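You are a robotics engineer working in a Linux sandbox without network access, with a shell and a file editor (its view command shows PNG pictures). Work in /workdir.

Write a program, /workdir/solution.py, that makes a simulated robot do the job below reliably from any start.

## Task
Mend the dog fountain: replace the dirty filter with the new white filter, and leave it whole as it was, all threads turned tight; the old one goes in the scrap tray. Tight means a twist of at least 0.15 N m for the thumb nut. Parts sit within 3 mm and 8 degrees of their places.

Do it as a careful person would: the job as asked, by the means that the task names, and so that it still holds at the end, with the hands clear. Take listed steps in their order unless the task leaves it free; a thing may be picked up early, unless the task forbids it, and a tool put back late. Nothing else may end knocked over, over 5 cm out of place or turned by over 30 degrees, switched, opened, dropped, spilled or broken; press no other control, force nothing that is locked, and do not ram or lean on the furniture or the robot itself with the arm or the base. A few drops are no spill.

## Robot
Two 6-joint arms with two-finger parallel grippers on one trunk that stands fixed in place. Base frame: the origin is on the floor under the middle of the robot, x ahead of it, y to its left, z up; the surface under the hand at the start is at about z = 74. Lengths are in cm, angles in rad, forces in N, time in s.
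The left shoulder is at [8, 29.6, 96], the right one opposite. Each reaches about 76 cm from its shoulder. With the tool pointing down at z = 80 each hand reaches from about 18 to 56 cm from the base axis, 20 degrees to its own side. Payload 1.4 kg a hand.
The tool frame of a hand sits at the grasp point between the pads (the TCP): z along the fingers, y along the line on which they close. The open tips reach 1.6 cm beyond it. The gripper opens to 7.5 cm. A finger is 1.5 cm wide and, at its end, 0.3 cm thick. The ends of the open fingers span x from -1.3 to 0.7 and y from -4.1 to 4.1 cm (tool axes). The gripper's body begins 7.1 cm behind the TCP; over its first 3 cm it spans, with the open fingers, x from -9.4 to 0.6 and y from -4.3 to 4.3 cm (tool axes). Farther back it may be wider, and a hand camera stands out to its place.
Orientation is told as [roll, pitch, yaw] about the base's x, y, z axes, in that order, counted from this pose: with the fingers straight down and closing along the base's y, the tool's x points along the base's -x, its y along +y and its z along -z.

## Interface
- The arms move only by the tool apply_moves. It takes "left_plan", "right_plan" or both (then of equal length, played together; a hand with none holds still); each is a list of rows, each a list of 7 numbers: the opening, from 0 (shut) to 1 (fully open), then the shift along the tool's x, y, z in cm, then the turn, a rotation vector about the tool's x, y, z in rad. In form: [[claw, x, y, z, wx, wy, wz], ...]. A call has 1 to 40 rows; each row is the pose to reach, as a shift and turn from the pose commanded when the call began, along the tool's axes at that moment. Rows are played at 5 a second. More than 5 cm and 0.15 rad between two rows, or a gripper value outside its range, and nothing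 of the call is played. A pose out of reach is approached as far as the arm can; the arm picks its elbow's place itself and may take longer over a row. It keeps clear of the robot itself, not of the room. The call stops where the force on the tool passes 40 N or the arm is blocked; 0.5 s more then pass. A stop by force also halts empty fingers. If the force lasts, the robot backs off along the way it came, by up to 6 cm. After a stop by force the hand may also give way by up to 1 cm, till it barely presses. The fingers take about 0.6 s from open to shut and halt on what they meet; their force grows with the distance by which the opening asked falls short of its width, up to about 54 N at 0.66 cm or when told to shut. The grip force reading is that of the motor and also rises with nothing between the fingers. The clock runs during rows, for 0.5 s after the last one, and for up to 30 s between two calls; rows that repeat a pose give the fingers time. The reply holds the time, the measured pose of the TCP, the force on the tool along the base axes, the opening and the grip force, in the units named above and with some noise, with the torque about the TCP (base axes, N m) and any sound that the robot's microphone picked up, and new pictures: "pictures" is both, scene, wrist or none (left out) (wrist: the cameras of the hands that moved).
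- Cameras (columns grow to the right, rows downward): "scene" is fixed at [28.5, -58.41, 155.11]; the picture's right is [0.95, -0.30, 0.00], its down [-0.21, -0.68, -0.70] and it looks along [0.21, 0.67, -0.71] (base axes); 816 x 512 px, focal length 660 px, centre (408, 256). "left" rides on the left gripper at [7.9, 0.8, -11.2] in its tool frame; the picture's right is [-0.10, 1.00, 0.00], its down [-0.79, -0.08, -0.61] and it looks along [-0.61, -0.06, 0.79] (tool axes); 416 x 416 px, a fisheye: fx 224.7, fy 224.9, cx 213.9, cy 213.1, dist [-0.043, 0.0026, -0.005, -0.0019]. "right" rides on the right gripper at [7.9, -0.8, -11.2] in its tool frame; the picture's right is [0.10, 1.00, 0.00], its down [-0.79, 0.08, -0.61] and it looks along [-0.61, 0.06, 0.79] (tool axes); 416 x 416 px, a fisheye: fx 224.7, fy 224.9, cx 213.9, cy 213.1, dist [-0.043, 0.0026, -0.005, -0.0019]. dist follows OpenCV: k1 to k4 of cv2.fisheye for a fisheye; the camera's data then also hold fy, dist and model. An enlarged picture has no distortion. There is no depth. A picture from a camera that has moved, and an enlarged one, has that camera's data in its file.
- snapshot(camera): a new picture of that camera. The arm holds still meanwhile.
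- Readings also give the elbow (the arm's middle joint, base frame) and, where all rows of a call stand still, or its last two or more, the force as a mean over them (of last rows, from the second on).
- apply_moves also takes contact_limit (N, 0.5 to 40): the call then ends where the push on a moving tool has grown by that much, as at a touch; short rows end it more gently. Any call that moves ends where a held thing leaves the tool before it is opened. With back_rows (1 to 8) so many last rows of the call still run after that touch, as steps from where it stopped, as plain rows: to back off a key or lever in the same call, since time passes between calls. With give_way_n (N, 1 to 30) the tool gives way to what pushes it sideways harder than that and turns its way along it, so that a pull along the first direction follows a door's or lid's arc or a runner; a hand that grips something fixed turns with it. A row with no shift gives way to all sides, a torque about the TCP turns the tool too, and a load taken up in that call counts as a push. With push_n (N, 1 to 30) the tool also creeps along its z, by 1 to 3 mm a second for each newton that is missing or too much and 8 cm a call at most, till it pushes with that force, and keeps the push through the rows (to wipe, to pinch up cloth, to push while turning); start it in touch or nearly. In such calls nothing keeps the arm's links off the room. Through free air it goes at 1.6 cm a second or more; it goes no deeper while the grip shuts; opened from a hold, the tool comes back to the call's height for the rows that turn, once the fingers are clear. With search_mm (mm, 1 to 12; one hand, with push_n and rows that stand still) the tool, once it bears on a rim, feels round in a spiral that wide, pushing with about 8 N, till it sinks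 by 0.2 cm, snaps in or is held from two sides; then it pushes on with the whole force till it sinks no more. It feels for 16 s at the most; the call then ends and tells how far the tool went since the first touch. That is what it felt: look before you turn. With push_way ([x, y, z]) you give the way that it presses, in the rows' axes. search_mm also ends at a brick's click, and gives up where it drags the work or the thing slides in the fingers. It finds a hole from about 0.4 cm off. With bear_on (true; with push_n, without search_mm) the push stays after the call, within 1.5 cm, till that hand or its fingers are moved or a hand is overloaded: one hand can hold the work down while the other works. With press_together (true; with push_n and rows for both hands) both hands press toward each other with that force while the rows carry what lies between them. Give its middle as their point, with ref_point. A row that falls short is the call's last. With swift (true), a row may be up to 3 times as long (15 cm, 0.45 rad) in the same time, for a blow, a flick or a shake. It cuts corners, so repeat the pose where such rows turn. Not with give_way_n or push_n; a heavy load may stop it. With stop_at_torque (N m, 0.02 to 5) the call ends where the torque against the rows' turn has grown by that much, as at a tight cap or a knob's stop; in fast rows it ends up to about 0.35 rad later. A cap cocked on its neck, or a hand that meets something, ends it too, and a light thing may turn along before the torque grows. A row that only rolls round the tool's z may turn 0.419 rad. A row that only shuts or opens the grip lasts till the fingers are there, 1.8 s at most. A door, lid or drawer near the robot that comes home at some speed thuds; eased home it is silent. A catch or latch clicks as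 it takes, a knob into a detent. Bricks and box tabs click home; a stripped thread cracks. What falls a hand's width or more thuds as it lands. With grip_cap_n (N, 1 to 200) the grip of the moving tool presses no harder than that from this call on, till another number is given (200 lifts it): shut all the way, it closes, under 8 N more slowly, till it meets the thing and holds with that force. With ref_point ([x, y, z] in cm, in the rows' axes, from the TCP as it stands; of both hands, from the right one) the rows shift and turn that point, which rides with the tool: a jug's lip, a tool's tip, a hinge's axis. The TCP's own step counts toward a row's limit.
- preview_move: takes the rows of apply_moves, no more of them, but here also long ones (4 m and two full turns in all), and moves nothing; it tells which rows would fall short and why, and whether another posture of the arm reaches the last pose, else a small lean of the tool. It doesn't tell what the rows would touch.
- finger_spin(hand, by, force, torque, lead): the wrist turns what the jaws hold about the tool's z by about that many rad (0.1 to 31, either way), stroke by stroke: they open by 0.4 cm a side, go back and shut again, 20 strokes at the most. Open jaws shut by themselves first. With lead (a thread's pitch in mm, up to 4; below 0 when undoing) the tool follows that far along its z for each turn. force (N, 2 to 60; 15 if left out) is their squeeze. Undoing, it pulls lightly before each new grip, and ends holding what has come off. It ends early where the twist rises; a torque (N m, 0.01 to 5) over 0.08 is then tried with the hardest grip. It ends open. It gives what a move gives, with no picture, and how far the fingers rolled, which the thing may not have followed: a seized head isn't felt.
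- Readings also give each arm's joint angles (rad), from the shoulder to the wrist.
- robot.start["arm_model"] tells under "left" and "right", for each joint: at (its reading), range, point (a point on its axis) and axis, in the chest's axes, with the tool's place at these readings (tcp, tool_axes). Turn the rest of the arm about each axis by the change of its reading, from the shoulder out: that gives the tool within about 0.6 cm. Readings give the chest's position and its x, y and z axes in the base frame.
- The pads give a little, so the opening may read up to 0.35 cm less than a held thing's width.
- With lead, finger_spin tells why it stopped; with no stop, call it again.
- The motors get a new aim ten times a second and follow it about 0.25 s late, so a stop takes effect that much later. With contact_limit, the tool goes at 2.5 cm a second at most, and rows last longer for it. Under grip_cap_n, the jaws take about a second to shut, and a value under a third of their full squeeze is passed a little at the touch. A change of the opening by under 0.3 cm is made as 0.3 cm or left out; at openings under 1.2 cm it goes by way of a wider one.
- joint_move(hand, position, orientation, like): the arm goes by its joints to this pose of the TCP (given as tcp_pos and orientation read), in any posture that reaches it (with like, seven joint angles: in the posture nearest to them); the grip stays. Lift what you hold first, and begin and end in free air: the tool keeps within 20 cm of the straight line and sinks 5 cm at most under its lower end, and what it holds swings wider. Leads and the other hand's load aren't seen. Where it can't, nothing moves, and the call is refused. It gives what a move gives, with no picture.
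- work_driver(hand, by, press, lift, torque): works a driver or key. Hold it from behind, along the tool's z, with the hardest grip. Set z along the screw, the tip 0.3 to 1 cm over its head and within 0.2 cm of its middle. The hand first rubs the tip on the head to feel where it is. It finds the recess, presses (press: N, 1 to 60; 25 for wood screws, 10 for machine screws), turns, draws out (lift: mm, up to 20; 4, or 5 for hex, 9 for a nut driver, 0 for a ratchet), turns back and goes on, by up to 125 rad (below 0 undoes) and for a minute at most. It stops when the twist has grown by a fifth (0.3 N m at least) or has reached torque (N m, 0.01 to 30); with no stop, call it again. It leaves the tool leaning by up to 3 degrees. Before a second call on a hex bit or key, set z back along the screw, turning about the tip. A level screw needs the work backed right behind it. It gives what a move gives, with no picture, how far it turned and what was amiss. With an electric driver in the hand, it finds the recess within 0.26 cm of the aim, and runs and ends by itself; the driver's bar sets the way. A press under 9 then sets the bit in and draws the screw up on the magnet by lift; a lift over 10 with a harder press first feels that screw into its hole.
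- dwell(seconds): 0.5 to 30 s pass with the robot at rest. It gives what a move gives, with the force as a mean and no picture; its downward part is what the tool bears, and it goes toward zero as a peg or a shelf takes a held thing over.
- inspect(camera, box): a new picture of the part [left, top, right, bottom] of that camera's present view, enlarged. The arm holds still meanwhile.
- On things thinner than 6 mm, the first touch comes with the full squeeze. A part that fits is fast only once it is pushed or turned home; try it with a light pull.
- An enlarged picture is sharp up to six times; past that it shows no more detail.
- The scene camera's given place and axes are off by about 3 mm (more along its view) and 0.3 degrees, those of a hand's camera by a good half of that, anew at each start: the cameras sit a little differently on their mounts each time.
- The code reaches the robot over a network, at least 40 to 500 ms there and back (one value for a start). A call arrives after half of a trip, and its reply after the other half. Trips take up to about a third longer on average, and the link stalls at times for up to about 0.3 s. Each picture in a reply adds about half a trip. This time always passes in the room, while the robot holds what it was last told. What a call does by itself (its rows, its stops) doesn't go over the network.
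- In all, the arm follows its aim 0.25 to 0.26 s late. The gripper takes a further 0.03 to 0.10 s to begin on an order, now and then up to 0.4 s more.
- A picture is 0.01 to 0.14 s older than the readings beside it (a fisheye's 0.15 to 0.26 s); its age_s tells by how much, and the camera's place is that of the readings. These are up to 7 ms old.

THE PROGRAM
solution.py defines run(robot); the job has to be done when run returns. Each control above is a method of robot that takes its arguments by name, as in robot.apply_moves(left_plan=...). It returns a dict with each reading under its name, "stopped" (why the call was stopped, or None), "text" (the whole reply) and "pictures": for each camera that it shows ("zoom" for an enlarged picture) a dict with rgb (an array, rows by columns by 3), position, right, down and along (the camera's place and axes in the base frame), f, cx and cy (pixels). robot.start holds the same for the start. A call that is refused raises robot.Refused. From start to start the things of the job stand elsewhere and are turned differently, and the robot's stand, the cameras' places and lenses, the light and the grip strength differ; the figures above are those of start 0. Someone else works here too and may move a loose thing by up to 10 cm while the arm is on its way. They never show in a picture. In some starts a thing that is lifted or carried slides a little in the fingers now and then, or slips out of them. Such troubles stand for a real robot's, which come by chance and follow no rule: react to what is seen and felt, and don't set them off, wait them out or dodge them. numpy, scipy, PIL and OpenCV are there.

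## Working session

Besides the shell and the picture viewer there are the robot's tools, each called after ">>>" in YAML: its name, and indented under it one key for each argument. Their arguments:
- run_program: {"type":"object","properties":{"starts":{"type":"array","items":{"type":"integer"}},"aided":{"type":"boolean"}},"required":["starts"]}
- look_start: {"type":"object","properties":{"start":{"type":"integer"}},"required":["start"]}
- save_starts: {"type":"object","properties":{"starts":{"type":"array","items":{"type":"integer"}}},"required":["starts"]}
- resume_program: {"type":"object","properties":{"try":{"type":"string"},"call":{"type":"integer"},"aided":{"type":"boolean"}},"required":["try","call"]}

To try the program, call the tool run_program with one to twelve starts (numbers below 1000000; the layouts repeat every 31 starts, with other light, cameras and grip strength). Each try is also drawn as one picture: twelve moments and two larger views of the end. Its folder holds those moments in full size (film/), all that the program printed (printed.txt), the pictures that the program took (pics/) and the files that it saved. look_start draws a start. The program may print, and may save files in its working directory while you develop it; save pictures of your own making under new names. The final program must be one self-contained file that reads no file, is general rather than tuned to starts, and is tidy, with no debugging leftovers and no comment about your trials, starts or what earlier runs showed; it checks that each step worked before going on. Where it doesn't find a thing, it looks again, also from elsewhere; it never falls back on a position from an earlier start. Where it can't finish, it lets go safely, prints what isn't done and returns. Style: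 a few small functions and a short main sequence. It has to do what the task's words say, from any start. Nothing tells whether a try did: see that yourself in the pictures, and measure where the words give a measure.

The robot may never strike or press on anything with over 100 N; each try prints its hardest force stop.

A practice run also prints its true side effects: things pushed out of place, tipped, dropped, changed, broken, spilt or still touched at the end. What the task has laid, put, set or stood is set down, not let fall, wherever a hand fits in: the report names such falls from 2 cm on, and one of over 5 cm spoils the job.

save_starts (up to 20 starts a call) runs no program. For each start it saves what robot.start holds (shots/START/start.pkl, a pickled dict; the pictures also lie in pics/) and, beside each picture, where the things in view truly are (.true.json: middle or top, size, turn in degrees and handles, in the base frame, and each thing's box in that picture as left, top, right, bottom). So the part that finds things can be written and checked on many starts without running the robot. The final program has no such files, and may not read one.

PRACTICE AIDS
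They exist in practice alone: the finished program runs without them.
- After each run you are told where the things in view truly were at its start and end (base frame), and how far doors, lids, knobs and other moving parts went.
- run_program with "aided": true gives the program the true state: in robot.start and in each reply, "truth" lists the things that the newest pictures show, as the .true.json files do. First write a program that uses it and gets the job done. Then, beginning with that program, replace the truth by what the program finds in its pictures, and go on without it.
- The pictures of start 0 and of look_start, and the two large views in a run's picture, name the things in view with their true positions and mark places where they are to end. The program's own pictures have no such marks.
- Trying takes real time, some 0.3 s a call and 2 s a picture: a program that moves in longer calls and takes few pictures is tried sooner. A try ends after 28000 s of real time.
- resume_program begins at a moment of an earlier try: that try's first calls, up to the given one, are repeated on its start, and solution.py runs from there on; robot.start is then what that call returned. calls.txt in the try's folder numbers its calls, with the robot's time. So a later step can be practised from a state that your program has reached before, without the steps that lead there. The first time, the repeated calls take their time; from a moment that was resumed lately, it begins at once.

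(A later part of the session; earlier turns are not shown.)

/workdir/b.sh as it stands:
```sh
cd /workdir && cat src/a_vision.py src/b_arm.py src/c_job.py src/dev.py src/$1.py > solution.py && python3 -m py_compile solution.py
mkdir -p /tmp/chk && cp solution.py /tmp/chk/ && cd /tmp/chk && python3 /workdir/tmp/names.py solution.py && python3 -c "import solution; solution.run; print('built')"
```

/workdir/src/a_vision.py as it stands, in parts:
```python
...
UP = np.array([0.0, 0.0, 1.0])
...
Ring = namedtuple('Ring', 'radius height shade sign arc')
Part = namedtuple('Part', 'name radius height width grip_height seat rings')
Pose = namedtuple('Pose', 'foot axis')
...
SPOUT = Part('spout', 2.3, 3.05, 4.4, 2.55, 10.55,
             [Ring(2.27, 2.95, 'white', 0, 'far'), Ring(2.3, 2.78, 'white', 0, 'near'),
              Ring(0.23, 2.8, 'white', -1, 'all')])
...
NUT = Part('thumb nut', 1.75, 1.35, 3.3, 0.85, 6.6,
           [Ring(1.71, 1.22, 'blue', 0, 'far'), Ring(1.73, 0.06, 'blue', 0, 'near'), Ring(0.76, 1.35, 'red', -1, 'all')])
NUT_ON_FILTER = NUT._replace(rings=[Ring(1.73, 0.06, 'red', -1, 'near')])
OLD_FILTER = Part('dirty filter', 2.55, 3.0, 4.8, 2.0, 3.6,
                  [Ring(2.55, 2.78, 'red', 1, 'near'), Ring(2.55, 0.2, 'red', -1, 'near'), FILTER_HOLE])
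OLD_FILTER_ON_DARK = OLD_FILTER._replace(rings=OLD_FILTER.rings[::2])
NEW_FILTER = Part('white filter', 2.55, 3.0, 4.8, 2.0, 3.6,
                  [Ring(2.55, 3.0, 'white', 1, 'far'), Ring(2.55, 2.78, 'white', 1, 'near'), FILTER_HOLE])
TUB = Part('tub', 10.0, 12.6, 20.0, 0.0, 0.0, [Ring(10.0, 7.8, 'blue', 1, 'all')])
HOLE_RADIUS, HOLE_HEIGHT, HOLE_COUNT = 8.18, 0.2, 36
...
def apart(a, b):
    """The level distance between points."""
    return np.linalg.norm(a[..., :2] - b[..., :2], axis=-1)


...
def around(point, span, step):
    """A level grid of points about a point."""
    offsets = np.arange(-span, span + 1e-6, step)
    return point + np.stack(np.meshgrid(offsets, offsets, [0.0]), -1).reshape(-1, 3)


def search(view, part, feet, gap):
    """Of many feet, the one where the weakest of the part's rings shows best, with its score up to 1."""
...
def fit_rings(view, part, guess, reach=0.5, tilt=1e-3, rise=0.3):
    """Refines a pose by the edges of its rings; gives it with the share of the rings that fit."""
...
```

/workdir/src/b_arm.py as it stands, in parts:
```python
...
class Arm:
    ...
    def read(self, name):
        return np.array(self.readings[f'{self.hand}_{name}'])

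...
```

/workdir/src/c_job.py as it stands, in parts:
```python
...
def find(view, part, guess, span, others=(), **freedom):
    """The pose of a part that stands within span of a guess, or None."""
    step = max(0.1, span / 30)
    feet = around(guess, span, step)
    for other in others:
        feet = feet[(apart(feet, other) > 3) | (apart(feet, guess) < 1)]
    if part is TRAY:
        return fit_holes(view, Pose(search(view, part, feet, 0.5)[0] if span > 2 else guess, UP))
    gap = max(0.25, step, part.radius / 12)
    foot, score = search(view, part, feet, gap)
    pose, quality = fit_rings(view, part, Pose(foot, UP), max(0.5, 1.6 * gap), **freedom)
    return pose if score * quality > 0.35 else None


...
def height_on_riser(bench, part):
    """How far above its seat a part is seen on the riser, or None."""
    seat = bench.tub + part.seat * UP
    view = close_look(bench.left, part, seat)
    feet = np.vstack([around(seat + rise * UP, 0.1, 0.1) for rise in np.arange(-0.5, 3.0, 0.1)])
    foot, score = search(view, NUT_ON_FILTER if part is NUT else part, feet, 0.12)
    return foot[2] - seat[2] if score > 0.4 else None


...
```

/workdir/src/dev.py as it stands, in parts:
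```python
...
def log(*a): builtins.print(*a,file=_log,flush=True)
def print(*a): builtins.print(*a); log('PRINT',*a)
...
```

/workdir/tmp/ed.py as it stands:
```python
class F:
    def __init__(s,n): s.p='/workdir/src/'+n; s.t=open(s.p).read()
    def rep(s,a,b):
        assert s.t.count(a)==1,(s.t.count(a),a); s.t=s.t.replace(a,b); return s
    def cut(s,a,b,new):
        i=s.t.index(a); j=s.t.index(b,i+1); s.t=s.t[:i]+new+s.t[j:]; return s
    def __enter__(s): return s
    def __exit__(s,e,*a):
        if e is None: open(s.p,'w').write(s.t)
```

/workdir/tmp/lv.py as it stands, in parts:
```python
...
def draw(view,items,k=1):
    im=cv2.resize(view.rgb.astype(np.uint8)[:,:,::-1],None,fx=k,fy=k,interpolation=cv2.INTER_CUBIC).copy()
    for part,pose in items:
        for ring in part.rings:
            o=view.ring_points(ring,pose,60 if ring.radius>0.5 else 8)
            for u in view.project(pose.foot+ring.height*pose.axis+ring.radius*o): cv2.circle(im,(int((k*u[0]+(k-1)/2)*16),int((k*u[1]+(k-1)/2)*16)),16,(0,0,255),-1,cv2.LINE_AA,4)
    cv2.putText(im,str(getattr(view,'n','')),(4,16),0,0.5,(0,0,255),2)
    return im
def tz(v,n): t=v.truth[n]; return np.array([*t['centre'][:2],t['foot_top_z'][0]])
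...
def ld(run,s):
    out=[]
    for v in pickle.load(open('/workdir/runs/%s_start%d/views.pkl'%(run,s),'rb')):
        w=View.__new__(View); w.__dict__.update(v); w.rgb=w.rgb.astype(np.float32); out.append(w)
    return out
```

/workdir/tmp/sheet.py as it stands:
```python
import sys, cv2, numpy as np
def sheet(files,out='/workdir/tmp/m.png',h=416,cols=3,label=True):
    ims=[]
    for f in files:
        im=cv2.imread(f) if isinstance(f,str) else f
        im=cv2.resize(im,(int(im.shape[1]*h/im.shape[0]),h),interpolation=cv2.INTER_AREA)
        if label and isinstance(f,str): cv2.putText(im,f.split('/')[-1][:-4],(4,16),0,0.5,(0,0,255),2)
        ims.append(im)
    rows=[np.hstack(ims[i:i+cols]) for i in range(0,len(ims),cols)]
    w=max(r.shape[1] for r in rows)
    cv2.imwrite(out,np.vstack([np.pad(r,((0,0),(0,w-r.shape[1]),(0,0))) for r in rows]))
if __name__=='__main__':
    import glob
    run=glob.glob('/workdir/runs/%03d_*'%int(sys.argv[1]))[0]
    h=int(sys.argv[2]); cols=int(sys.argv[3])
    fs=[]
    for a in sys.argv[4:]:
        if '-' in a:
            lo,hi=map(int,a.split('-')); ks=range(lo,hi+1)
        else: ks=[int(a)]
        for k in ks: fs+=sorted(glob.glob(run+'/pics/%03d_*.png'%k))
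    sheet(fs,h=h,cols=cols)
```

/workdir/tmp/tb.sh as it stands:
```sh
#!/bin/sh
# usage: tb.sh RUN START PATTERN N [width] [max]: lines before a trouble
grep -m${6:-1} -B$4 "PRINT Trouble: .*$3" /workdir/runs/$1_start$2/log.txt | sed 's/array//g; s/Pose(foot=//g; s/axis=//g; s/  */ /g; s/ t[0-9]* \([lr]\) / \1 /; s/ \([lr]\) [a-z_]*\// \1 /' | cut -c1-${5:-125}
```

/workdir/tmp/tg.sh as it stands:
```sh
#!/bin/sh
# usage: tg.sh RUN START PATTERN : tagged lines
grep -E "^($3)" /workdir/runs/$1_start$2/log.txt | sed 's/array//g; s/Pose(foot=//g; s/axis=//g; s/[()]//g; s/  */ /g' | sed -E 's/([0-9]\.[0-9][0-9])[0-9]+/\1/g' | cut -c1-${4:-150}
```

>>> run_program:
  starts: [39,70,71,72,73,74,75,76,77,78]
  aided: true

```text
start 39: the program ran to its end; ended at 1837 s after 1066 calls; force stops 0; side effects: none; picture: runs/033_start39/film.png
truly, at the start (base frame, cm): fountain tub middle [49.0, 19.4, 80.3], turned -136.0 degrees; white filter middle [40.5, -3.4, 75.5], turned -123.0 degrees; steel drinking tray middle [49.0, 19.4, 82.7], turned -136.0 degrees; fountain spout middle [49.0, 19.4, 86.1], turned -136.0 degrees; scrap top [53.2, -19.6, 74.4], turned -121.0 degrees; china owl middle [48.5, -1.0, 78.6], turned -79.0 degrees; scrap tray middle [53.2, -19.6, 75.5], turned -121.0 degrees; china duck middle [36.5, 56.9, 77.6], turned -86.0 degrees
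truly, at the end (base frame, cm): fountain tub middle [48.8, 19.9, 80.3], turned -140.0 degrees; steel drinking tray middle [48.8, 19.9, 82.7], turned -133.0 degrees; fountain spout middle [48.8, 19.9, 86.1], turned -139.0 degrees; dirty filter middle [52.6, -20.4, 75.9], turned 140.0 degrees; scrap top [53.3, -19.6, 74.4], turned -121.0 degrees; scrap tray middle [53.3, -19.6, 75.5], turned -121.0 degrees
Trouble: the dirty filter slipped from the hand.
The fountain is mended.

start 70: the program ran to its end; ended at 1041 s after 624 calls; force stops 0; side effects: pf filter old was dropped, not set down; picture: runs/033_start70/film.png
truly, at the start (base frame, cm): fountain tub middle [49.0, 19.4, 80.3], turned -136.0 degrees; white filter middle [40.5, -3.4, 75.5], turned -123.0 degrees; steel drinking tray middle [49.0, 19.4, 82.7], turned -136.0 degrees; fountain spout middle [49.0, 19.4, 86.1], turned -136.0 degrees; scrap top [53.3, -19.6, 74.4], turned -121.0 degrees; china owl middle [48.5, -1.0, 78.6], turned -79.0 degrees; scrap tray middle [53.3, -19.6, 75.5], turned -121.0 degrees; china duck middle [36.5, 57.0, 77.6], turned -86.0 degrees
truly, at the end (base frame, cm): fountain tub middle [46.8, 20.0, 80.3], turned -138.0 degrees; white filter middle [40.5, -3.4, 75.5], turned -123.0 degrees; steel drinking tray middle [53.7, 39.0, 75.7], turned -115.0 degrees; thumb nut middle [35.9, 43.8, 74.7], turned -130.0 degrees; fountain spout middle [33.6, 33.6, 75.5], turned -118.0 degrees; dirty filter middle [42.1, 16.5, 75.9], turned 43.0 degrees; scrap top [53.3, -19.6, 74.4], turned -121.0 degrees; china duck middle [36.5, 57.0, 77.6], turned -86.0 degrees; scrap tray middle [53.3, -19.6, 75.5], turned -121.0 degrees
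Trouble: the drinking tray slipped from the hand.
Trouble: the dirty filter slipped from the hand.
Trouble: the dirty filter is not to be seen.
Trouble: the dirty filter is not to be seen.
Trouble: the dirty filter is not to be seen.
Trouble: the dirty filter is not to be seen.
Not done: put the dirty filter in the scrap tray; fit the white filter; fit the thumb nut; fit the drinking tray; fit the spout; put the fountain back.

start 71: the program ran to its end; ended at 1213 s after 707 calls; force stops 0; side effects: none; picture: runs/033_start71/film.png
truly, at the start (base frame, cm): fountain tub middle [48.3, 26.9, 80.3], turned -45.0 degrees; white filter middle [41.5, 4.0, 75.5], turned -90.0 degrees; steel drinking tray middle [48.3, 26.9, 82.7], turned -45.0 degrees; fountain spout middle [48.3, 26.9, 86.1], turned -45.0 degrees; scrap top [60.5, -17.4, 74.4], turned -96.0 degrees; china owl middle [48.5, -1.0, 78.6], turned -79.0 degrees; china duck middle [36.5, 56.9, 77.6], turned -86.0 degrees
truly, at the end (base frame, cm): fountain tub middle [49.1, 26.9, 80.3], turned -44.0 degrees; white filter middle [49.1, 26.9, 79.1], turned -62.0 degrees; steel drinking tray middle [55.7, 52.2, 75.7], turned -19.0 degrees; thumb nut middle [37.3, -4.6, 74.7], turned -157.0 degrees; fountain spout middle [35.0, 40.1, 75.5], turned -23.0 degrees; dirty filter middle [60.6, -17.3, 75.9], turned -121.0 degrees; scrap top [60.5, -17.3, 74.4], turned -96.0 degrees; china duck middle [36.5, 56.9, 77.6], turned -86.0 degrees
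Trouble: the thumb nut slipped from the hand.
Trouble: the thumb nut was not caught.
Trouble: the thumb nut was not caught.
Trouble: the thumb nut was not caught.
Not done: fit the thumb nut; fit the drinking tray; fit the spout; put the fountain back.

start 72: the program ran to its end; ended at 1400 s after 760 calls; force stops 0; side effects: none; picture: runs/033_start72/film.png
truly, at the start (base frame, cm): fountain tub middle [54.6, 17.7, 80.3], turned -65.0 degrees; white filter middle [40.3, -10.4, 75.5], turned -163.0 degrees; steel drinking tray middle [54.6, 17.7, 82.7], turned -65.0 degrees; fountain spout middle [54.6, 17.7, 86.1], turned -65.0 degrees; scrap top [53.2, -24.7, 74.4], turned -94.0 degrees; china owl middle [48.5, -11.0, 78.6], turned -79.0 degrees; china duck middle [36.5, 46.9, 77.6], turned -86.0 degrees; scrap tray middle [53.2, -24.7, 75.5], turned -94.0 degrees
truly, at the end (base frame, cm): fountain tub middle [45.1, 20.9, 80.3], turned -64.0 degrees; white filter middle [45.2, 21.0, 79.1], turned -122.0 degrees; steel drinking tray middle [43.3, 64.8, 75.7], turned -11.0 degrees; thumb nut middle [32.1, -10.4, 74.7], turned -168.0 degrees; fountain spout middle [36.5, 38.3, 75.5], turned -37.0 degrees; dirty filter middle [53.2, -25.1, 75.9], turned -129.0 degrees; scrap top [53.2, -24.7, 74.4], turned -94.0 degrees; china duck middle [36.5, 46.9, 77.6], turned -86.0 degrees; scrap tray middle [53.2, -24.7, 75.5], turned -94.0 degrees; china owl middle [48.5, -11.0, 78.6], turned -79.0 degrees
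Trouble: the thumb nut is no longer where it was seen.
Trouble: the thumb nut slipped from the hand.
Trouble: the thumb nut was not caught.
Trouble: the thumb nut was not caught.
Not done: fit the thumb nut; fit the drinking tray; fit the spout; put the fountain back.

start 73: the program ran to its end; ended at 1715 s after 1044 calls; force stops 0; side effects: none; picture: runs/033_start73/film.png
truly, at the start (base frame, cm): fountain tub middle [55.2, 18.8, 80.3], turned -116.0 degrees; white filter middle [43.1, -0.8, 75.5], turned -180.0 degrees; steel drinking tray middle [55.2, 18.8, 82.7], turned -116.0 degrees; fountain spout middle [55.2, 18.8, 86.1], turned -116.0 degrees; scrap top [55.2, -21.1, 74.4], turned -84.0 degrees; china duck middle [41.5, 51.9, 77.6], turned -86.0 degrees; china owl middle [53.5, -6.0, 78.6], turned -79.0 degrees; scrap tray middle [55.2, -21.1, 75.5], turned -84.0 degrees
truly, at the end (base frame, cm): fountain tub middle [54.6, 19.3, 80.3], turned -119.0 degrees; steel drinking tray middle [54.6, 19.3, 82.7], turned -124.0 degrees; fountain spout middle [54.6, 19.3, 86.1], turned -119.0 degrees; dirty filter middle [55.2, -21.4, 75.9], turned -153.0 degrees; scrap top [55.2, -21.1, 74.4], turned -84.0 degrees; china duck middle [41.5, 51.9, 77.6], turned -86.0 degrees; scrap tray middle [55.2, -21.1, 75.5], turned -84.0 degrees
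Trouble: the spout slipped from the hand.
The fountain is mended.

start 74: the program ran to its end; ended at 617 s after 394 calls; force stops 0; side effects: none; picture: runs/033_start74/film.png
truly, at the start (base frame, cm): fountain tub middle [49.2, 19.8, 80.3], turned -89.0 degrees; white filter middle [37.9, -2.3, 75.5], turned 77.0 degrees; steel drinking tray middle [49.2, 19.8, 82.7], turned -89.0 degrees; fountain spout middle [49.2, 19.8, 86.1], turned -89.0 degrees; scrap top [60.3, -16.8, 74.4], turned -69.0 degrees; china owl middle [48.5, -1.0, 78.6], turned -79.0 degrees; china duck middle [36.5, 56.9, 77.6], turned -86.0 degrees; scrap tray middle [60.3, -16.8, 75.5], turned -69.0 degrees
truly, at the end (base frame, cm): fountain tub middle [47.4, 21.1, 80.3], turned -92.0 degrees; white filter middle [37.9, -2.3, 75.5], turned 77.0 degrees; steel drinking tray middle [52.4, 34.8, 80.3], turned -70.0 degrees; thumb nut middle [47.4, 21.1, 81.3], turned -92.0 degrees; fountain spout middle [34.1, 34.0, 75.5], turned -69.0 degrees; dirty filter middle [47.4, 21.1, 79.1], turned -92.0 degrees; scrap top [60.3, -16.8, 74.4], turned -69.0 degrees
Trouble: the spout slipped from the hand.
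Trouble: the drinking tray slipped from the hand.
Trouble: the fountain is no longer where it was seen.
Trouble: the fountain is no longer where it was seen.
Trouble: the fountain is no longer where it was seen.
Trouble: the fountain is no longer where it was seen.
Not done: take the thumb nut off; take the dirty filter off; put the dirty filter in the scrap tray; fit the white filter; fit the thumb nut; fit the drinking tray; fit the spout; put the fountain back.

start 75: the program ran to its end; ended at 534 s after 342 calls; force stops 0; side effects: none; picture: runs/033_start75/film.png
truly, at the start (base frame, cm): fountain tub middle [44.9, 20.3, 80.3], turned -109.0 degrees; white filter middle [44.0, -3.6, 75.5], turned -176.0 degrees; steel drinking tray middle [44.9, 20.3, 82.7], turned -109.0 degrees; fountain spout middle [44.9, 20.3, 86.1], turned -109.0 degrees; scrap top [55.8, -27.3, 74.4], turned -116.0 degrees; china owl middle [48.5, -11.0, 78.6], turned -79.0 degrees; china duck middle [36.5, 46.9, 77.6], turned -86.0 degrees; scrap tray middle [55.8, -27.3, 75.5], turned -116.0 degrees
truly, at the end (base frame, cm): fountain tub middle [45.0, 20.5, 80.3], turned -109.0 degrees; white filter middle [44.0, -3.6, 75.5], turned -176.0 degrees; steel drinking tray middle [53.6, 32.6, 80.2], turned -91.0 degrees; thumb nut middle [45.0, 20.5, 81.3], turned -109.0 degrees; fountain spout middle [32.9, 34.3, 75.5], turned -91.0 degrees; dirty filter middle [45.0, 20.5, 79.1], turned -109.0 degrees; scrap top [55.8, -27.3, 74.4], turned -116.0 degrees; china duck middle [36.5, 46.9, 77.6], turned -86.0 degrees; scrap tray middle [55.8, -27.3, 75.5], turned -116.0 degrees; china owl middle [48.5, -11.0, 78.6], turned -79.0 degrees
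Trouble: the spout slipped from the hand.
Trouble: the drinking tray slipped from the hand.
Trouble: the fountain is no longer where it was seen.
Trouble: the fountain is no longer where it was seen.
Trouble: the fountain is no longer where it was seen.
Trouble: the fountain is no longer where it was seen.
Not done: take the thumb nut off; take the dirty filter off; put the dirty filter in the scrap tray; fit the white filter; fit the thumb nut; fit the drinking tray; fit the spout; put the fountain back.

start 76: the program ran to its end; ended at 827 s after 494 calls; force stops 0; side effects: none; picture: runs/033_start76/film.png
truly, at the start (base frame, cm): fountain tub middle [42.9, 29.7, 80.3], turned -69.0 degrees; white filter middle [40.9, 8.7, 75.5], turned 80.0 degrees; steel drinking tray middle [42.9, 29.7, 82.7], turned -69.0 degrees; fountain spout middle [42.9, 29.7, 86.1], turned -69.0 degrees; scrap top [41.5, -13.8, 74.4], turned -84.0 degrees; scrap tray middle [41.5, -13.8, 75.5], turned -84.0 degrees; china owl middle [48.5, 4.0, 78.6], turned -79.0 degrees; china duck middle [36.5, 62.0, 77.6], turned -86.0 degrees
truly, at the end (base frame, cm): fountain tub middle [43.5, 29.7, 80.3], turned -69.0 degrees; white filter middle [40.9, 8.7, 75.5], turned 80.0 degrees; steel drinking tray middle [55.1, 53.8, 75.7], turned -44.0 degrees; thumb nut middle [44.2, 24.5, 75.1], turned 18.0 degrees; fountain spout middle [31.8, 44.4, 75.5], turned -39.0 degrees; dirty filter middle [43.5, 29.7, 79.1], turned -67.0 degrees; scrap top [41.5, -13.8, 74.4], turned -84.0 degrees; scrap tray middle [41.5, -13.8, 75.5], turned -84.0 degrees
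Trouble: the thumb nut slipped from the hand.
Trouble: the thumb nut was not caught.
Trouble: the thumb nut was not caught.
Trouble: the thumb nut was not caught.
Not done: take the thumb nut off; take the dirty filter off; put the dirty filter in the scrap tray; fit the white filter; fit the thumb nut; fit the drinking tray; fit the spout; put the fountain back.

start 77: the program ran to its end; ended at 1013 s after 605 calls; force stops 0; side effects: pf filter old was dropped, not set down; picture: runs/033_start77/film.png
truly, at the start (base frame, cm): fountain tub middle [51.2, 26.6, 80.3], turned -115.0 degrees; white filter middle [49.1, 8.5, 75.5], turned 95.0 degrees; steel drinking tray middle [51.2, 26.6, 82.7], turned -115.0 degrees; fountain spout middle [51.2, 26.6, 86.1], turned -115.0 degrees; scrap top [66.9, -16.7, 74.4], turned -77.0 degrees; china owl middle [53.5, -1.0, 78.6], turned -79.0 degrees; china duck middle [41.5, 56.9, 77.6], turned -86.0 degrees
truly, at the end (base frame, cm): fountain tub middle [48.2, 26.6, 80.3], turned -116.0 degrees; white filter middle [49.1, 8.5, 75.5], turned 95.0 degrees; steel drinking tray middle [43.8, -11.5, 75.7], turned -160.0 degrees; fountain spout middle [39.0, 43.4, 75.5], turned -89.0 degrees; dirty filter middle [67.3, -17.6, 75.9], turned -160.0 degrees; scrap top [66.9, -16.7, 74.4], turned -77.0 degrees; china duck middle [41.5, 56.9, 77.6], turned -86.0 degrees
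Trouble: the dirty filter is no longer where it was seen.
Trouble: the dirty filter slipped from the hand.
Trouble: the dirty filter is no longer where it was seen.
Trouble: the dirty filter is no longer where it was seen.
Not done: put the dirty filter in the scrap tray; fit the white filter; fit the thumb nut; fit the drinking tray; fit the spout; put the fountain back.

start 78: the program ran to its end; ended at 1831 s after 1050 calls; force stops 0; side effects: none; picture: runs/033_start78/film.png
truly, at the start (base frame, cm): fountain tub middle [50.8, 19.6, 80.3], turned -93.0 degrees; white filter middle [40.0, 1.7, 75.5], turned 136.0 degrees; steel drinking tray middle [50.8, 19.6, 82.7], turned -93.0 degrees; fountain spout middle [50.8, 19.6, 86.1], turned -93.0 degrees; scrap top [52.4, -14.9, 74.4], turned -80.0 degrees; china owl middle [53.5, 4.0, 78.6], turned -79.0 degrees; scrap tray middle [52.4, -14.9, 75.5], turned -80.0 degrees; china duck middle [41.5, 62.0, 77.6], turned -86.0 degrees
truly, at the end (base frame, cm): fountain tub middle [50.1, 19.5, 80.3], turned -97.0 degrees; steel drinking tray middle [50.1, 19.5, 82.7], turned -83.0 degrees; fountain spout middle [50.1, 19.5, 86.1], turned -57.0 degrees; dirty filter middle [52.3, -15.1, 75.9], turned -30.0 degrees; scrap top [52.4, -14.9, 74.4], turned -80.0 degrees; scrap tray middle [52.4, -14.9, 75.5], turned -80.0 degrees
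Trouble: the spout slipped from the hand.
Trouble: the dirty filter slipped from the hand.
Trouble: the dirty filter was not caught.
The fountain is mended.
```

```bash
cd /workdir; for s in 39 70 71 72 73 74 75 76 77 78; do echo "== $s"; tmp/tg.sh 033 $s 'DROP|LANDED|ONRISER' 150 | sed "s/'//g"; done
```

```text
== 39
DROP dirty filter foot [35.22 4.97 89.58] from axis 19.2 [move, travel, look_down, see_scrap_tray]
LANDED old [34.2, 5.1] z74.0 y-173 t0 | tub [46.9, 20.0] z74.0 y-140 t0
ONRISER False old [34.2, 5.1] z74.0 y-173 t0 | tub [46.9, 20.0] z74.0 y-140 t0
== 70
DROP drinking tray foot [54.4 39.41 88.64] from axis 20.5 [move, travel, put, remove]
LANDED tray [53.7, 39.0] z74.0 y-115 t0 | tub [46.7, 20.2] z74.0 y-140 t0
ONRISER None tray [53.7, 39.0] z74.0 y-115 t0 | tub [46.7, 20.2] z74.0 y-140 t0
DROP dirty filter foot [44.88 17.89 89.49] from axis 2.9 [move, travel, put, remove]
LANDED old [42.1, 16.5] z74.4 y43 t180 | tub [46.8, 20.0] z74.0 y-138 t0
ONRISER False old [42.1, 16.5] z74.4 y43 t180 | tub [46.8, 20.0] z74.0 y-138 t0
== 71
DROP thumb nut foot [45.02 21.17 90.44] from axis 7.1 [move, travel, hover, put_on]
LANDED nut [37.3, -4.6] z74.0 y-157 t0 | tub [48.7, 26.8] z74.0 y-45 t0
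ONRISER True nut [37.3, -4.6] z74.0 y-157 t0 | tub [48.7, 26.8] z74.0 y-45 t0
== 72
DROP thumb nut foot [31.66 -7.86 82.4 ] from axis 32.1 [move, lift, pick, fit]
LANDED nut [32.1, -10.4] z74.0 y-168 t0 | tub [44.9, 20.8] z74.0 y-64 t0
ONRISER True nut [32.1, -10.4] z74.0 y-168 t0 | tub [44.9, 20.8] z74.0 y-64 t0
== 73
ONRISER True spout [53.4, 19.3] z84.5 y-116 t0 | tub [53.4, 19.3] z74.0 y-116 t0
== 74
DROP spout foot [47.82 21.02 87.54] from axis 0.3 [move, take_off, remove, attempt]
LANDED spout [47.3, 21.1] z84.6 y-89 t0 | tub [47.4, 21.0] z74.0 y-92 t0
ONRISER True spout [47.3, 21.1] z84.6 y-89 t0 | tub [47.4, 21.1] z74.0 y-92 t0
DROP drinking tray foot [51.74 32.74 88.54] from axis 12.3 [move, travel, put, remove]
LANDED tray [52.4, 34.8] z71.1 y-70 t32 | tub [47.4, 21.1] z74.0 y-92 t0
ONRISER None tray [52.4, 34.8] z71.1 y-70 t32 | tub [47.4, 21.1] z74.0 y-92 t0
== 75
DROP spout foot [45.28 20.22 88.22] from axis 0.2 [move, take_off, remove, attempt]
LANDED spout [44.9, 20.4] z84.6 y-114 t0 | tub [44.9, 20.4] z74.0 y-109 t0
ONRISER True spout [44.9, 20.4] z84.6 y-114 t0 | tub [44.9, 20.4] z74.0 y-109 t0
DROP drinking tray foot [54.16 33.77 88.55] from axis 16.1 [move, travel, put, remove]
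LANDED tray [53.5, 32.4] z71.3 y-91 t32 | tub [45.0, 20.5] z74.0 y-109 t0
ONRISER None tray [53.5, 32.4] z71.3 y-91 t32 | tub [45.0, 20.5] z74.0 y-109 t0
== 76
DROP thumb nut foot [42.17 26.37 90.69] from axis 3.5 [move, travel, put, remove]
LANDED nut [44.0, 24.6] z74.4 y19 t180 | tub [43.2, 29.8] z74.0 y-69 t0
ONRISER True nut [44.0, 24.6] z74.4 y19 t180 | tub [43.2, 29.8] z74.0 y-69 t0
== 77
DROP dirty filter foot [ 66.53 -17.44 89.57] from axis 47.7 [move, travel, put, scrap_old_filter]
LANDED old [67.3, -17.6] z74.4 y-160 t0 | tub [48.2, 26.6] z74.0 y-116 t0
ONRISER False old [67.3, -17.6] z74.4 y-160 t0 | tub [48.2, 26.6] z74.0 y-116 t0
== 78
DROP spout foot [42.44 43.96 88.9 ] from axis 23.2 [move, travel, put, remove]
LANDED spout [42.5, 41.3] z74.0 y-66 t0 | tub [47.4, 21.3] z74.0 y-93 t0
ONRISER False spout [42.5, 41.3] z74.0 y-66 t0 | tub [47.4, 21.3] z74.0 y-93 t0
DROP dirty filter foot [41.45 1.36 89.53] from axis 20.8 [move, travel, put, remove]
LANDED old [48.8, 8.4] z74.0 y19 t180 | tub [47.6, 21.2] z74.0 y-92 t0
ONRISER False old [48.8, 8.4] z74.0 y19 t180 | tub [47.6, 21.2] z74.0 y-92 t0
```

```bash
cd /workdir && cat > tmp/q.py <<'E'
import sys; sys.path.insert(0,'/workdir/tmp')
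from lv import *
ims=[]
def add(v): ims.append(cv2.resize(draw(v,[],1),(300,300)))
for s in (71,72,76):
    for v in ld('033',s):
        if v.where[1]=='height_on_riser' and v.where[2]=='find_lost': add(v)
for s in (39,73):
    V=[v for v in ld('033',s) if v.where[1]=='height_on_riser']
    for v in V[1:5]: add(v)
for s in (70,76,74,75):
    V=[v for v in ld('033',s) if v.where[-1] in('find_lost',) or v.where[:2]==['look_down','find_lost'] or v.where[2]=='hover']
    V=[v for v in ld('033',s) if v.dist is not None and v.where[0] in ('look_down','see_fountain')]
    add(V[-1])
while len(ims)%5: ims.append(ims[0]*0)
cv2.imwrite('tmp/m.png',np.vstack([np.hstack(ims[i:i+5]) for i in range(0,len(ims),5)]))
E
python3 tmp/q.py
```

```text
(no output)
```

View /workdir/tmp/m.png

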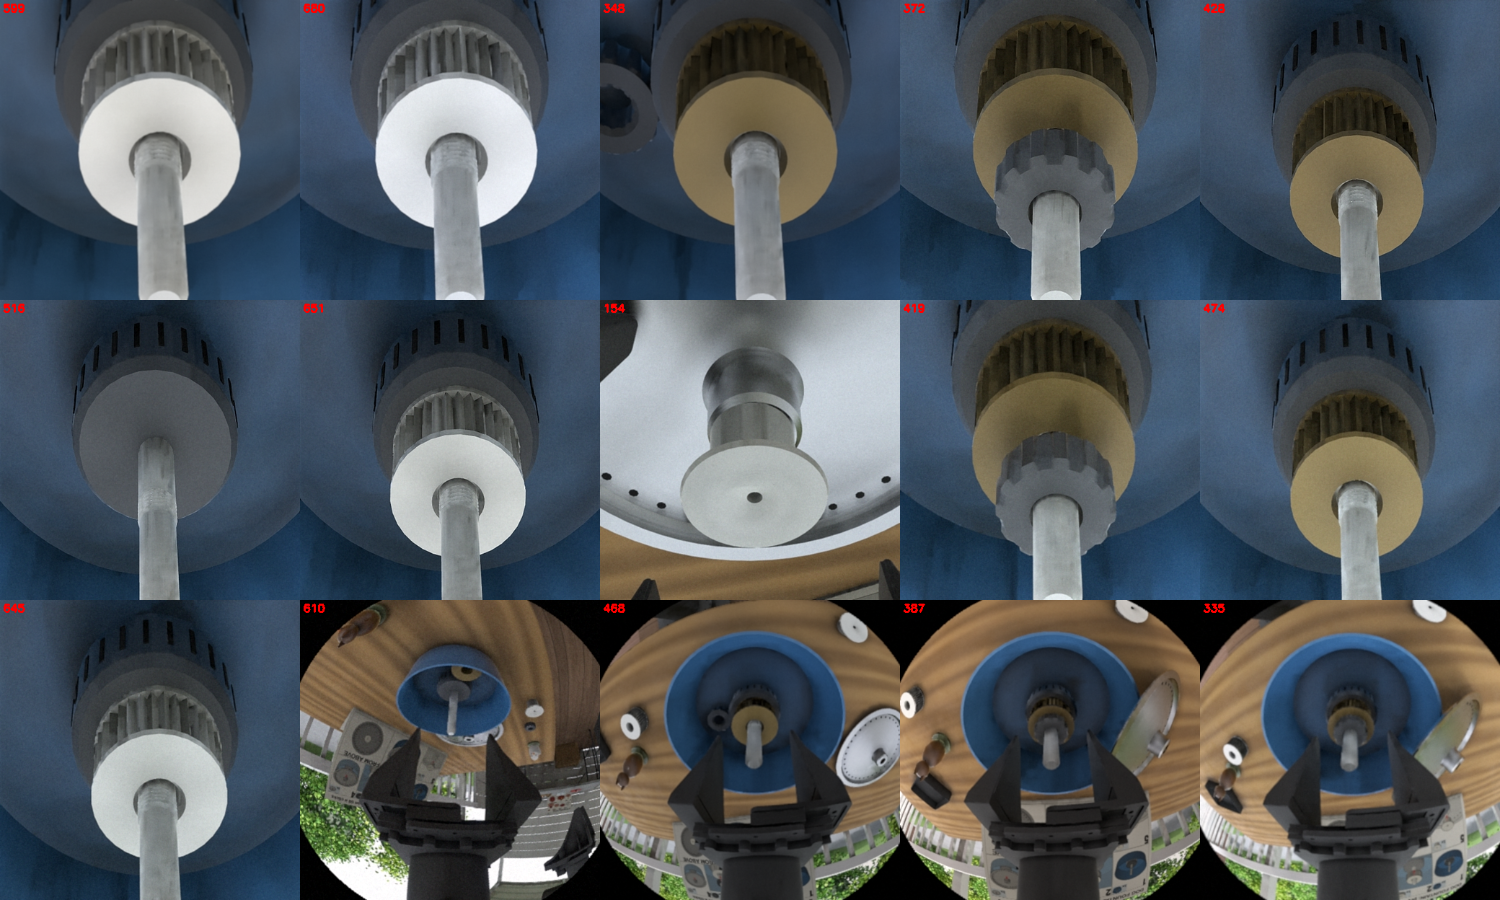

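```bash
cd /workdir && cat > tmp/q.py <<'E'
import sys,glob,re; sys.path.insert(0,'/workdir/tmp')
from lv import *
def hor(view,part,seat):
    feet = np.vstack([around(seat + rise * UP, 0.1, 0.1) for rise in np.arange(-0.5, 3.0, 0.1)])
    foot, score = search(view, part, feet, 0.12)
    return foot[2]-seat[2],score,foot
out={}
for d in sorted(glob.glob('runs/03[123]_*')):
    run,s=d[5:8],int(d.split('start')[1])
    L=open(d+'/log.txt').read().split('\n')
    # tub estimate before each call number
    tub={}; last=None
    for l in L:
        if l.startswith('FOUNTAIN left'): last=np.array([float(x) for x in re.search(r'\[(.*?)\]',l).group(1).split()])
        m=re.match(r'\s+#(\d+)',l)
        if m: tub[int(m.group(1))]=last
    keys=np.array(sorted(tub))
    for v in ld(run,s):
        if v.where[1]!='height_on_riser': continue
        t=tub[keys[keys>=v.n][0]]
        on={n:(n in v.truth and apart(tz(v,n),tz(v,'tub'))<0.5 and tz(v,n)[2]>77) for n in('nut','old','new','spout','tray')}
        if on['tray']: tests=[('spout',SPOUT,SPOUT)]
        elif on['nut']: tests=[('nut',NUT,NUT_ON_FILTER)]
        else: tests=[('nut',NUT,NUT_ON_FILTER)]*(on['old'] or on['new'])+[('old',OLD_FILTER,OLD_FILTER)]*(not on['new'])+[('new',NEW_FILTER,NEW_FILTER)]*(not on['old'])
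        for n,p,m in tests:
            h,sc,foot=hor(v,m,t+p.seat*UP)
            q=fit_rings(v,m,Pose(foot,UP),0.2,rise=0.05)[1]
            out.setdefault((n,bool(on[n])),[]).append((sc,q,h))
for k,a in sorted(out.items()):
    a=np.array(a); print(k,len(a),'score',np.percentile(a[:,0],[0,10,50,90,100]),'q',np.percentile(a[:,1],[0,10,50,90,100]),'prod',np.percentile(a[:,0]*a[:,1],[0,10,90,100]),'h',np.percentile(a[:,2],[0,50,100]))
E
python3 tmp/q.py
```

```text
Traceback (most recent call last):
  File "/workdir/tmp/q.py", line 24, in <module>
    else: tests=[('nut',NUT,NUT_ON_FILTER)]*(on['old'] or on['new'])+[('old',OLD_FILTER,OLD_FILTER)]*(not on['new'])+[('new',NEW_FILTER,NEW_FILTER)]*(not on['old'])
                ~~~~~~~~~~~~~~~~~~~~~~~~~~~^^~~~~~~~~~~~~~~~~~~~~~~~
TypeError: can't multiply sequence by non-int of type 'numpy.bool'
```

```bash
cd /workdir && sed -i "s/on={n:(n in v.truth and/on={n:bool(n in v.truth and/" tmp/q.py && python3 tmp/q.py
```

```text
('new', False) 4 score [-0.01 -0.    0.02  0.04  0.04] q [0.09 0.1  0.12 0.14 0.15] prod [-0.   -0.    0.01  0.01] h [1.6 1.7 1.8]
('new', True) 23 score [0.79 0.82 0.82 0.84 0.84] q [0.67 0.72 0.74 0.78 0.8 ] prod [0.55 0.59 0.64 0.67] h [-0.1  0.2  0.4]
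('nut', False) 48 score [0.34 0.36 0.44 0.48 0.49] q [0.14 0.18 0.22 0.24 0.27] prod [0.06 0.07 0.11 0.12] h [1.  1.3 1.7]
('nut', True) 45 score [0.79 0.86 0.99 1.   1.  ] q [0.39 0.49 0.58 0.68 0.71] prod [0.37 0.46 0.64 0.71] h [-0.4  1.1  1.6]
('old', False) 4 score [-0.01 -0.01  0.    0.02  0.02] q [0.1  0.1  0.11 0.12 0.13] prod [-0. -0.  0.  0.] h [1.6 1.8 2. ]
('old', True) 25 score [0.45 0.49 0.57 0.68 0.73] q [0.4  0.42 0.47 0.56 0.61] prod [0.19 0.21 0.35 0.4 ] h [-0.1  0.1  0.3]
('spout', False) 1 score [0.21 0.21 0.21 0.21 0.21] q [0.4 0.4 0.4 0.4 0.4] prod [0.08 0.08 0.08 0.08] h [2.7 2.7 2.7]
('spout', True) 51 score [0.64 0.68 0.72 0.78 0.8 ] q [0.63 0.71 0.87 0.93 0.95] prod [0.42 0.5  0.7  0.74] h [-0.2 -0.1  0. ]
```

```bash
cd /workdir && cat > tmp/q.py <<'E'
import sys; sys.path.insert(0,'/workdir/tmp')
from lv import *
import glob,os
def find(view, part, guess, span, tilt=1e-3):
    step = max(0.1, span / 30)
    feet = around(guess, span, step)
    gap = max(0.25, step, part.radius / 12)
    foot, score = search(view, part, feet, gap)
    pose, quality = fit_rings(view, part, Pose(foot, UP), max(0.5, 1.6 * gap), tilt)
    return pose,score,quality
r=OLD_FILTER.rings
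V={'now':OLD_FILTER,'any':OLD_FILTER._replace(rings=[r[0],r[1]._replace(sign=0),r[2]]),'two':OLD_FILTER._replace(rings=[r[0],r[2]]),
 'far':OLD_FILTER._replace(rings=[r[0],Ring(2.55,3.0,'red',0,'far'),r[2]])}
ims=[]
for run,s in [('033',77),('033',78),('033',39),('032',41),('032',42),('032',44)]:
    prev=None
    for v in ld(run,s):
        if v.hand[0]=='right' and v.where[1]=='pick':
            g=v.hand[1]-6.5*UP
            o=[]
            for k,p in V.items():
                pose,sc,q=find(v,p,g,1.5); o.append('%s %s %.2f %.2f'%(k,(pose.foot-g).round(1),sc,q))
            print(run,s,v.n,' | '.join(o))
            if s in(77,78): ims.append(cv2.resize(draw(v,[]),(300,300)))
cv2.imwrite('tmp/m.png',np.hstack(ims))
E
python3 tmp/q.py;  tmp/tb.sh 033 78 'not caught' 14 150; tmp/tg.sh 033 78 'PICK dirty' 200
```

```text
033 77 490 now [0.3 0.  0.3] 0.89 0.43 | any [0.3 0.  0.3] 0.89 0.43 | two [0.6 0.2 0.2] 0.94 0.58 | far [0.4 0.1 0.3] 0.79 0.48
033 77 521 now [-0.2  0.4  0.5] 0.69 0.67 | any [-0.2  0.4  0.5] 0.71 0.67 | two [0.1 1.  0.3] 0.87 0.40 | far [-0.5  0.1  0.7] 0.51 0.73
033 77 572 now [0.1 0.5 0.6] 0.58 0.35 | any [0.3 0.6 0.6] 0.61 0.44 | two [-0.1  0.5  0.7] 0.60 0.38 | far [-1.7 -0.   1.2] 0.49 0.66
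033 77 603 now [0.6 0.8 0.4] 0.72 0.40 | any [0.6 0.8 0.4] 0.73 0.40 | two [-0.4  0.3  0.8] 0.80 0.53 | far [-1.5  0.1  1.1] 0.46 0.65
033 78 501 now [-0.4 -1.   0.5] 0.96 0.68 | any [-0.4 -1.   0.5] 0.96 0.68 | two [-0.8 -1.   0.7] 1.00 0.76 | far [-0.7 -1.   0.7] 0.55 0.69
033 78 544 now [-0.1  0.2  0.1] 0.93 0.69 | any [-0.1  0.2  0.1] 0.93 0.69 | two [-0.3 -0.2  0.3] 0.93 0.76 | far [-0.2 -0.1  0.3] 0.47 0.65
033 39 497 now [-0.3 -0.1  0.2] 0.95 0.58 | any [-0.3 -0.1  0.2] 0.95 0.57 | two [-0.5 -0.4  0.5] 0.95 0.75 | far [-0.5 -0.4  0.5] 0.55 0.71
033 39 545 now [-0.5  0.1  0.2] 0.85 0.60 | any [-0.5  0.1  0.2] 0.85 0.60 | two [-0.7 -0.2  0.5] 0.84 0.74 | far [-0.7 -0.2  0.5] 0.42 0.67
032 41 502 now [-0.4 -0.1  0.8] 0.96 0.74 | any [-0.4 -0.1  0.8] 0.96 0.74 | two [-0.3 -0.1  0.8] 0.97 0.76 | far [-0.3 -0.1  0.7] 0.52 0.66
032 42 502 now [-0.1 -0.2  0.4] 0.87 0.68 | any [-0.1 -0.2  0.4] 0.87 0.68 | two [-0.4 -0.4  0.7] 0.86 0.76 | far [-0.4 -0.4  0.6] 0.46 0.64
032 44 449 now [ 0.1 -0.8  0.7] 0.95 0.65 | any [ 0.1 -0.8  0.7] 0.95 0.66 | two [ 0.1 -0.7  0.7] 0.94 0.70 | far [ 0.2 -0.7  0.7] 0.51 0.62
 #499 r move/_dropping [49.55 9.66 79.71] [ -0.1 -36.6 12.8] F [-0.2 -0.2 1.8] Tz 0.04 w 6.39 
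PICK dirty filter [49.73 9.72 72.93] [49.12 8.71 73.74] [-30. 37.02] old [48.8, 8.4] z74.0 y19 t180
 #502 r move/_dropping [49.52 9.52 78.68] [ 2.3 -38.3 10.7] F [ 5.1 5.8 -0.2] Tz -0.09 w 6.39 
 #503 r move/_dropping [49.57 9.53 78.7 ] [ 3.2 -39.2 9.9] F [ 6.9 8.5 -0.9] Tz -0.12 w 6.42 
 #504 r move/_dropping [49.49 9.42 78.72] [ 3.9 -39.7 9.4] F [ 5. 8.4 -0.4] Tz -0.14 w 6.42 
 #505 r move/_dropping [49.47 9.47 78.69] [ 4.3 -40. 9.2] F [6.2 6.4 2. ] Tz -0.13 w 6.42 
 #506 r move/_dropping [49.43 9.5 78.64] [ 4.3 -40. 9.2] F [4. 5.2 2.8] Tz -0.12 w 6.39 
 #507 r move/_dropping [49.42 9.5 78.63] [ 4.3 -40. 9.2] F [3.5 5.9 1.7] Tz -0.05 w 6.39 
 #508 r move/_dropping [49.42 9.5 78.63] [ 4.3 -40. 9.2] F [4.1 4.6 2.3] Tz -0.12 w 6.39 
 #509 r lower/_dropping [49.4 9.47 78.5 ] [ 4.3 -40. 9.1] F [1.9 2.9 4.6] Tz -0.09 w 6.42 
 #510 r lower/_dropping [49.4 9.59 78.12] [ 4.8 -40.2 8.8] F [1.3 2.4 5.5] Tz -0.17 w 6.42 
 #511 r lower/_dropping [49.46 9.58 77.96] [ 4.6 -40.4 8.9] F [-3. 0.3 10. ] Tz -0.16 w 6.42 
 #512 r set_claw/_dropping [49.35 10.5 77.96] [ 7.9 -40.6 7.3] F [0.3 3.5 8.5] Tz -0.13 w 0.51 
 #513 r set_claw/_dropping [49.76 9.92 78.02] [ 4.9 -41.5 9.1] F [-4.8 -0.8 8.2] Tz 0.0 w 6.36 
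PRINT Trouble: the dirty filter was not caught.
PICK dirty filter [49.73 9.72 72.93] [49.12 8.71 73.74] [-30. 37.02] old [48.8, 8.4] z74.0 y19 t180
PICK dirty filter [49.79 3.67 73.31] [49.4 3.66 73.7 ] [30. 28.76] old [50.2, 4.8] z74.0 y18 t180
```

View /workdir/tmp/m.png

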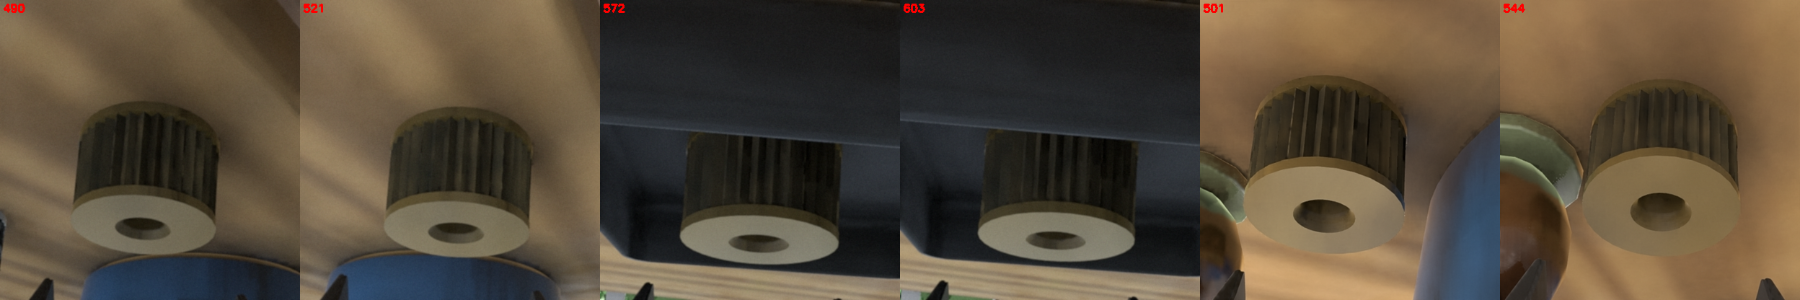

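```bash
cd /workdir && cat > tmp/q.py <<'E'
import sys,re; sys.path.insert(0,'/workdir/tmp')
from lv import *
import glob,os
def find(view, part, guess, span, tilt=1e-3):
    step = max(0.1, span / 30)
    feet = around(guess, span, step)
    gap = max(0.25, step, part.radius / 12)
    foot, score = search(view, part, feet, gap)
    pose, quality = fit_rings(view, part, Pose(foot, UP), max(0.5, 1.6 * gap), tilt)
    return pose,score,quality
P={'old':OLD_FILTER,'new':NEW_FILTER,'nut':NUT,'spout':SPOUT}
out={}
for d in sorted(glob.glob('runs/03[23]_*')):
    run,s=d[5:8],int(d.split('start')[1])
    V=ld(run,s)
    for i,v in enumerate(V):
        if v.where[1]!='pick': continue
        pl=v.hand[1]; u=V[i-1]
        n=min([n for n in list(P)+['tray'] if n in u.truth],key=lambda n:apart(tz(u,n),pl))
        if n=='tray': continue
        g=pl-(P[n].height+3.5)*UP
        pose,sc,q=find(v,P[n],g,1.5); moved=apart(tz(v,n),tz(u,n))
        later=V[min(i+1,len(V)-1)]
        if sc*q<0.42 or moved>0.3: print(run,s,v.n,n,'moved %.1f'%moved,'%.2f %.2f'%(sc,q),(pose.foot-g).round(1),'next',later.where[1],tz(later,n)-tz(u,n))
        else: out.setdefault(n,[]).append(sc*q)
        # the same look with the guess displaced
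        for off in ([3.5,0,0],[0,3,0],[-3.5,0,0]):
            p2,s2,q2=find(v,P[n],pose.foot+off,1.5)
            if apart(p2.foot,pose.foot)>0.7: out.setdefault(n+' off',[]).append(s2*q2)
for k,a in out.items(): print(k,len(a),np.percentile(a,[0,10,50,90,100]))
E
python3 tmp/q.py
```

```text
032 31 495 old moved 6.7 0.05 0.00 [-0.9  1.2  0. ] next survey [ 3.8 -5.5  0. ]
032 47 556 new moved 8.8 0.12 0.03 [ 0.1 -0.8 -0.1] next survey [ 7.  -5.4  0. ]
032 54 495 old moved 6.1 0.05 0.00 [-0.8 -1.2  0. ] next survey [ 5.7 -2.3  0. ]
032 57 494 old moved 5.6 0.08 0.00 [-0.3 -1.5  0. ] next survey [0.  5.6 0. ]
033 72 622 nut moved 7.1 0.07 0.00 [0.4 1.3 0. ] next survey [-0.4  7.1  0. ]
033 77 490 old moved 0.0 0.89 0.43 [0.3 0.  0.3] next survey [0. 0. 0.]
033 77 572 old moved 0.0 0.58 0.35 [0.1 0.5 0.6] next survey [0. 0. 0.]
033 77 603 old moved 0.0 0.72 0.40 [0.6 0.8 0.4] next pick [0. 0. 0.]
old off 75 [0.   0.   0.01 0.06 0.1 ]
old 19 [0.45 0.46 0.6  0.67 0.7 ]
new 16 [0.76 0.76 0.84 0.86 0.93]
new off 51 [0.   0.01 0.03 0.04 0.09]
nut 16 [0.65 0.7  0.85 0.91 0.92]
nut off 51 [0.   0.01 0.03 0.07 0.13]
spout 14 [0.68 0.72 0.99 1.   1.  ]
spout off 42 [0.   0.01 0.02 0.05 0.07]
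```

```bash
cd /workdir && cat > tmp/e2.py <<'E'
from ed import F
with F('a_vision.py') as f:
    f.rep("TUB = Part(","ON_RISER = {NUT.name: NUT_ON_FILTER, OLD_FILTER.name: OLD_FILTER_ON_DARK}\nTUB = Part(")
with F('c_job.py') as f:
    f.rep("return pose if score * quality > 0.35 else None","return pose if score * quality > (0.35 if span > 2 else 0.18) else None")
    f.rep('''    seat = bench.tub + part.seat * UP
    view = close_look''','''    seat, model = bench.tub + part.seat * UP, ON_RISER.get(part.name, part)
    view = close_look''')
    f.rep('''    foot, score = search(view, NUT_ON_FILTER if part is NUT else part, feet, 0.12)
    return foot[2] - seat[2] if score > 0.4 else None
''','''    foot, score = search(view, model, feet, 0.12)
    _, quality = fit_rings(view, model, Pose(foot, UP), 0.2, rise=0.05)
    return foot[2] - seat[2] if score * quality > 0.22 else None
''')
E
PYTHONPATH=tmp:$PYTHONPATH python3 tmp/e2.py; cat > tmp/q.py <<'E'
import sys,glob,re; sys.path.insert(0,'/workdir/tmp')
from lv import *
out={}
def find(view, part, guess, span, **k):
    step = max(0.1, span / 30)
    feet = around(guess, span, step)
    gap = max(0.25, step, part.radius / 12)
    foot, score = search(view, part, feet, gap)
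    pose, quality = fit_rings(view, part, Pose(foot, UP), max(0.5, 1.6 * gap), **k)
    return pose,score*quality
rng=np.random.default_rng(0)
for d in sorted(glob.glob('runs/03[23]_*')):
    run,s=d[5:8],int(d.split('start')[1])
    L=open(d+'/log.txt').read().split('\n')
    tub={}; last=None
    for l in L:
        if l.startswith('FOUNTAIN left'): last=np.array([float(x) for x in re.search(r'\[(.*?)\]',l).group(1).split()])
        m=re.match(r'\s+#(\d+)',l)
        if m: tub[int(m.group(1))]=last
    keys=np.array(sorted(tub))
    for v in ld(run,s):
        if v.n>keys[-1]: continue
        t=tub[keys[keys>=v.n][0]]
        on={n:bool(n in v.truth and apart(tz(v,n),tz(v,'tub'))<0.5 and tz(v,n)[2]>77) for n in('nut','old','new','spout','tray')}
        if v.where[0]=='off_centre' and rng.random()<0.1:
            p,q=find(v,TUB,t,2,tilt=0.05); out.setdefault('tub',[]).append(q)
            for r in (3,5,8):
                a=rng.random()*6.28; p2,q2=find(v,TUB,t+r*np.array([np.cos(a),np.sin(a),0]),2,tilt=0.05)
                if np.linalg.norm(p2.foot-p.foot)>0.5: out.setdefault('tub off',[]).append(q2)
        if v.where[1]!='height_on_riser' or on['tray'] or on['nut'] or on['new']: continue
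        m=OLD_FILTER_ON_DARK; seat=t+3.6*UP
        feet = np.vstack([around(seat + rise * UP, 0.1, 0.1) for rise in np.arange(-0.5, 3.0, 0.1)])
        foot,sc=search(v,m,feet,0.12)
        out.setdefault('old %s'%on['old'],[]).append(sc*fit_rings(v,m,Pose(foot,UP),0.2,rise=0.05)[1])
for k,a in sorted(out.items()): print(k,len(a),np.percentile(a,[0,10,50,90,100]))
E
python3 tmp/q.py
```

```text
old False 4 [-0. -0.  0.  0.  0.]
old True 19 [0.41 0.42 0.48 0.51 0.52]
tub 49 [0.55 0.65 0.7  0.71 0.76]
tub off 70 [0.   0.   0.02 0.05 0.14]
```

```bash
cd /workdir && sh b.sh none
```

```text
built
```

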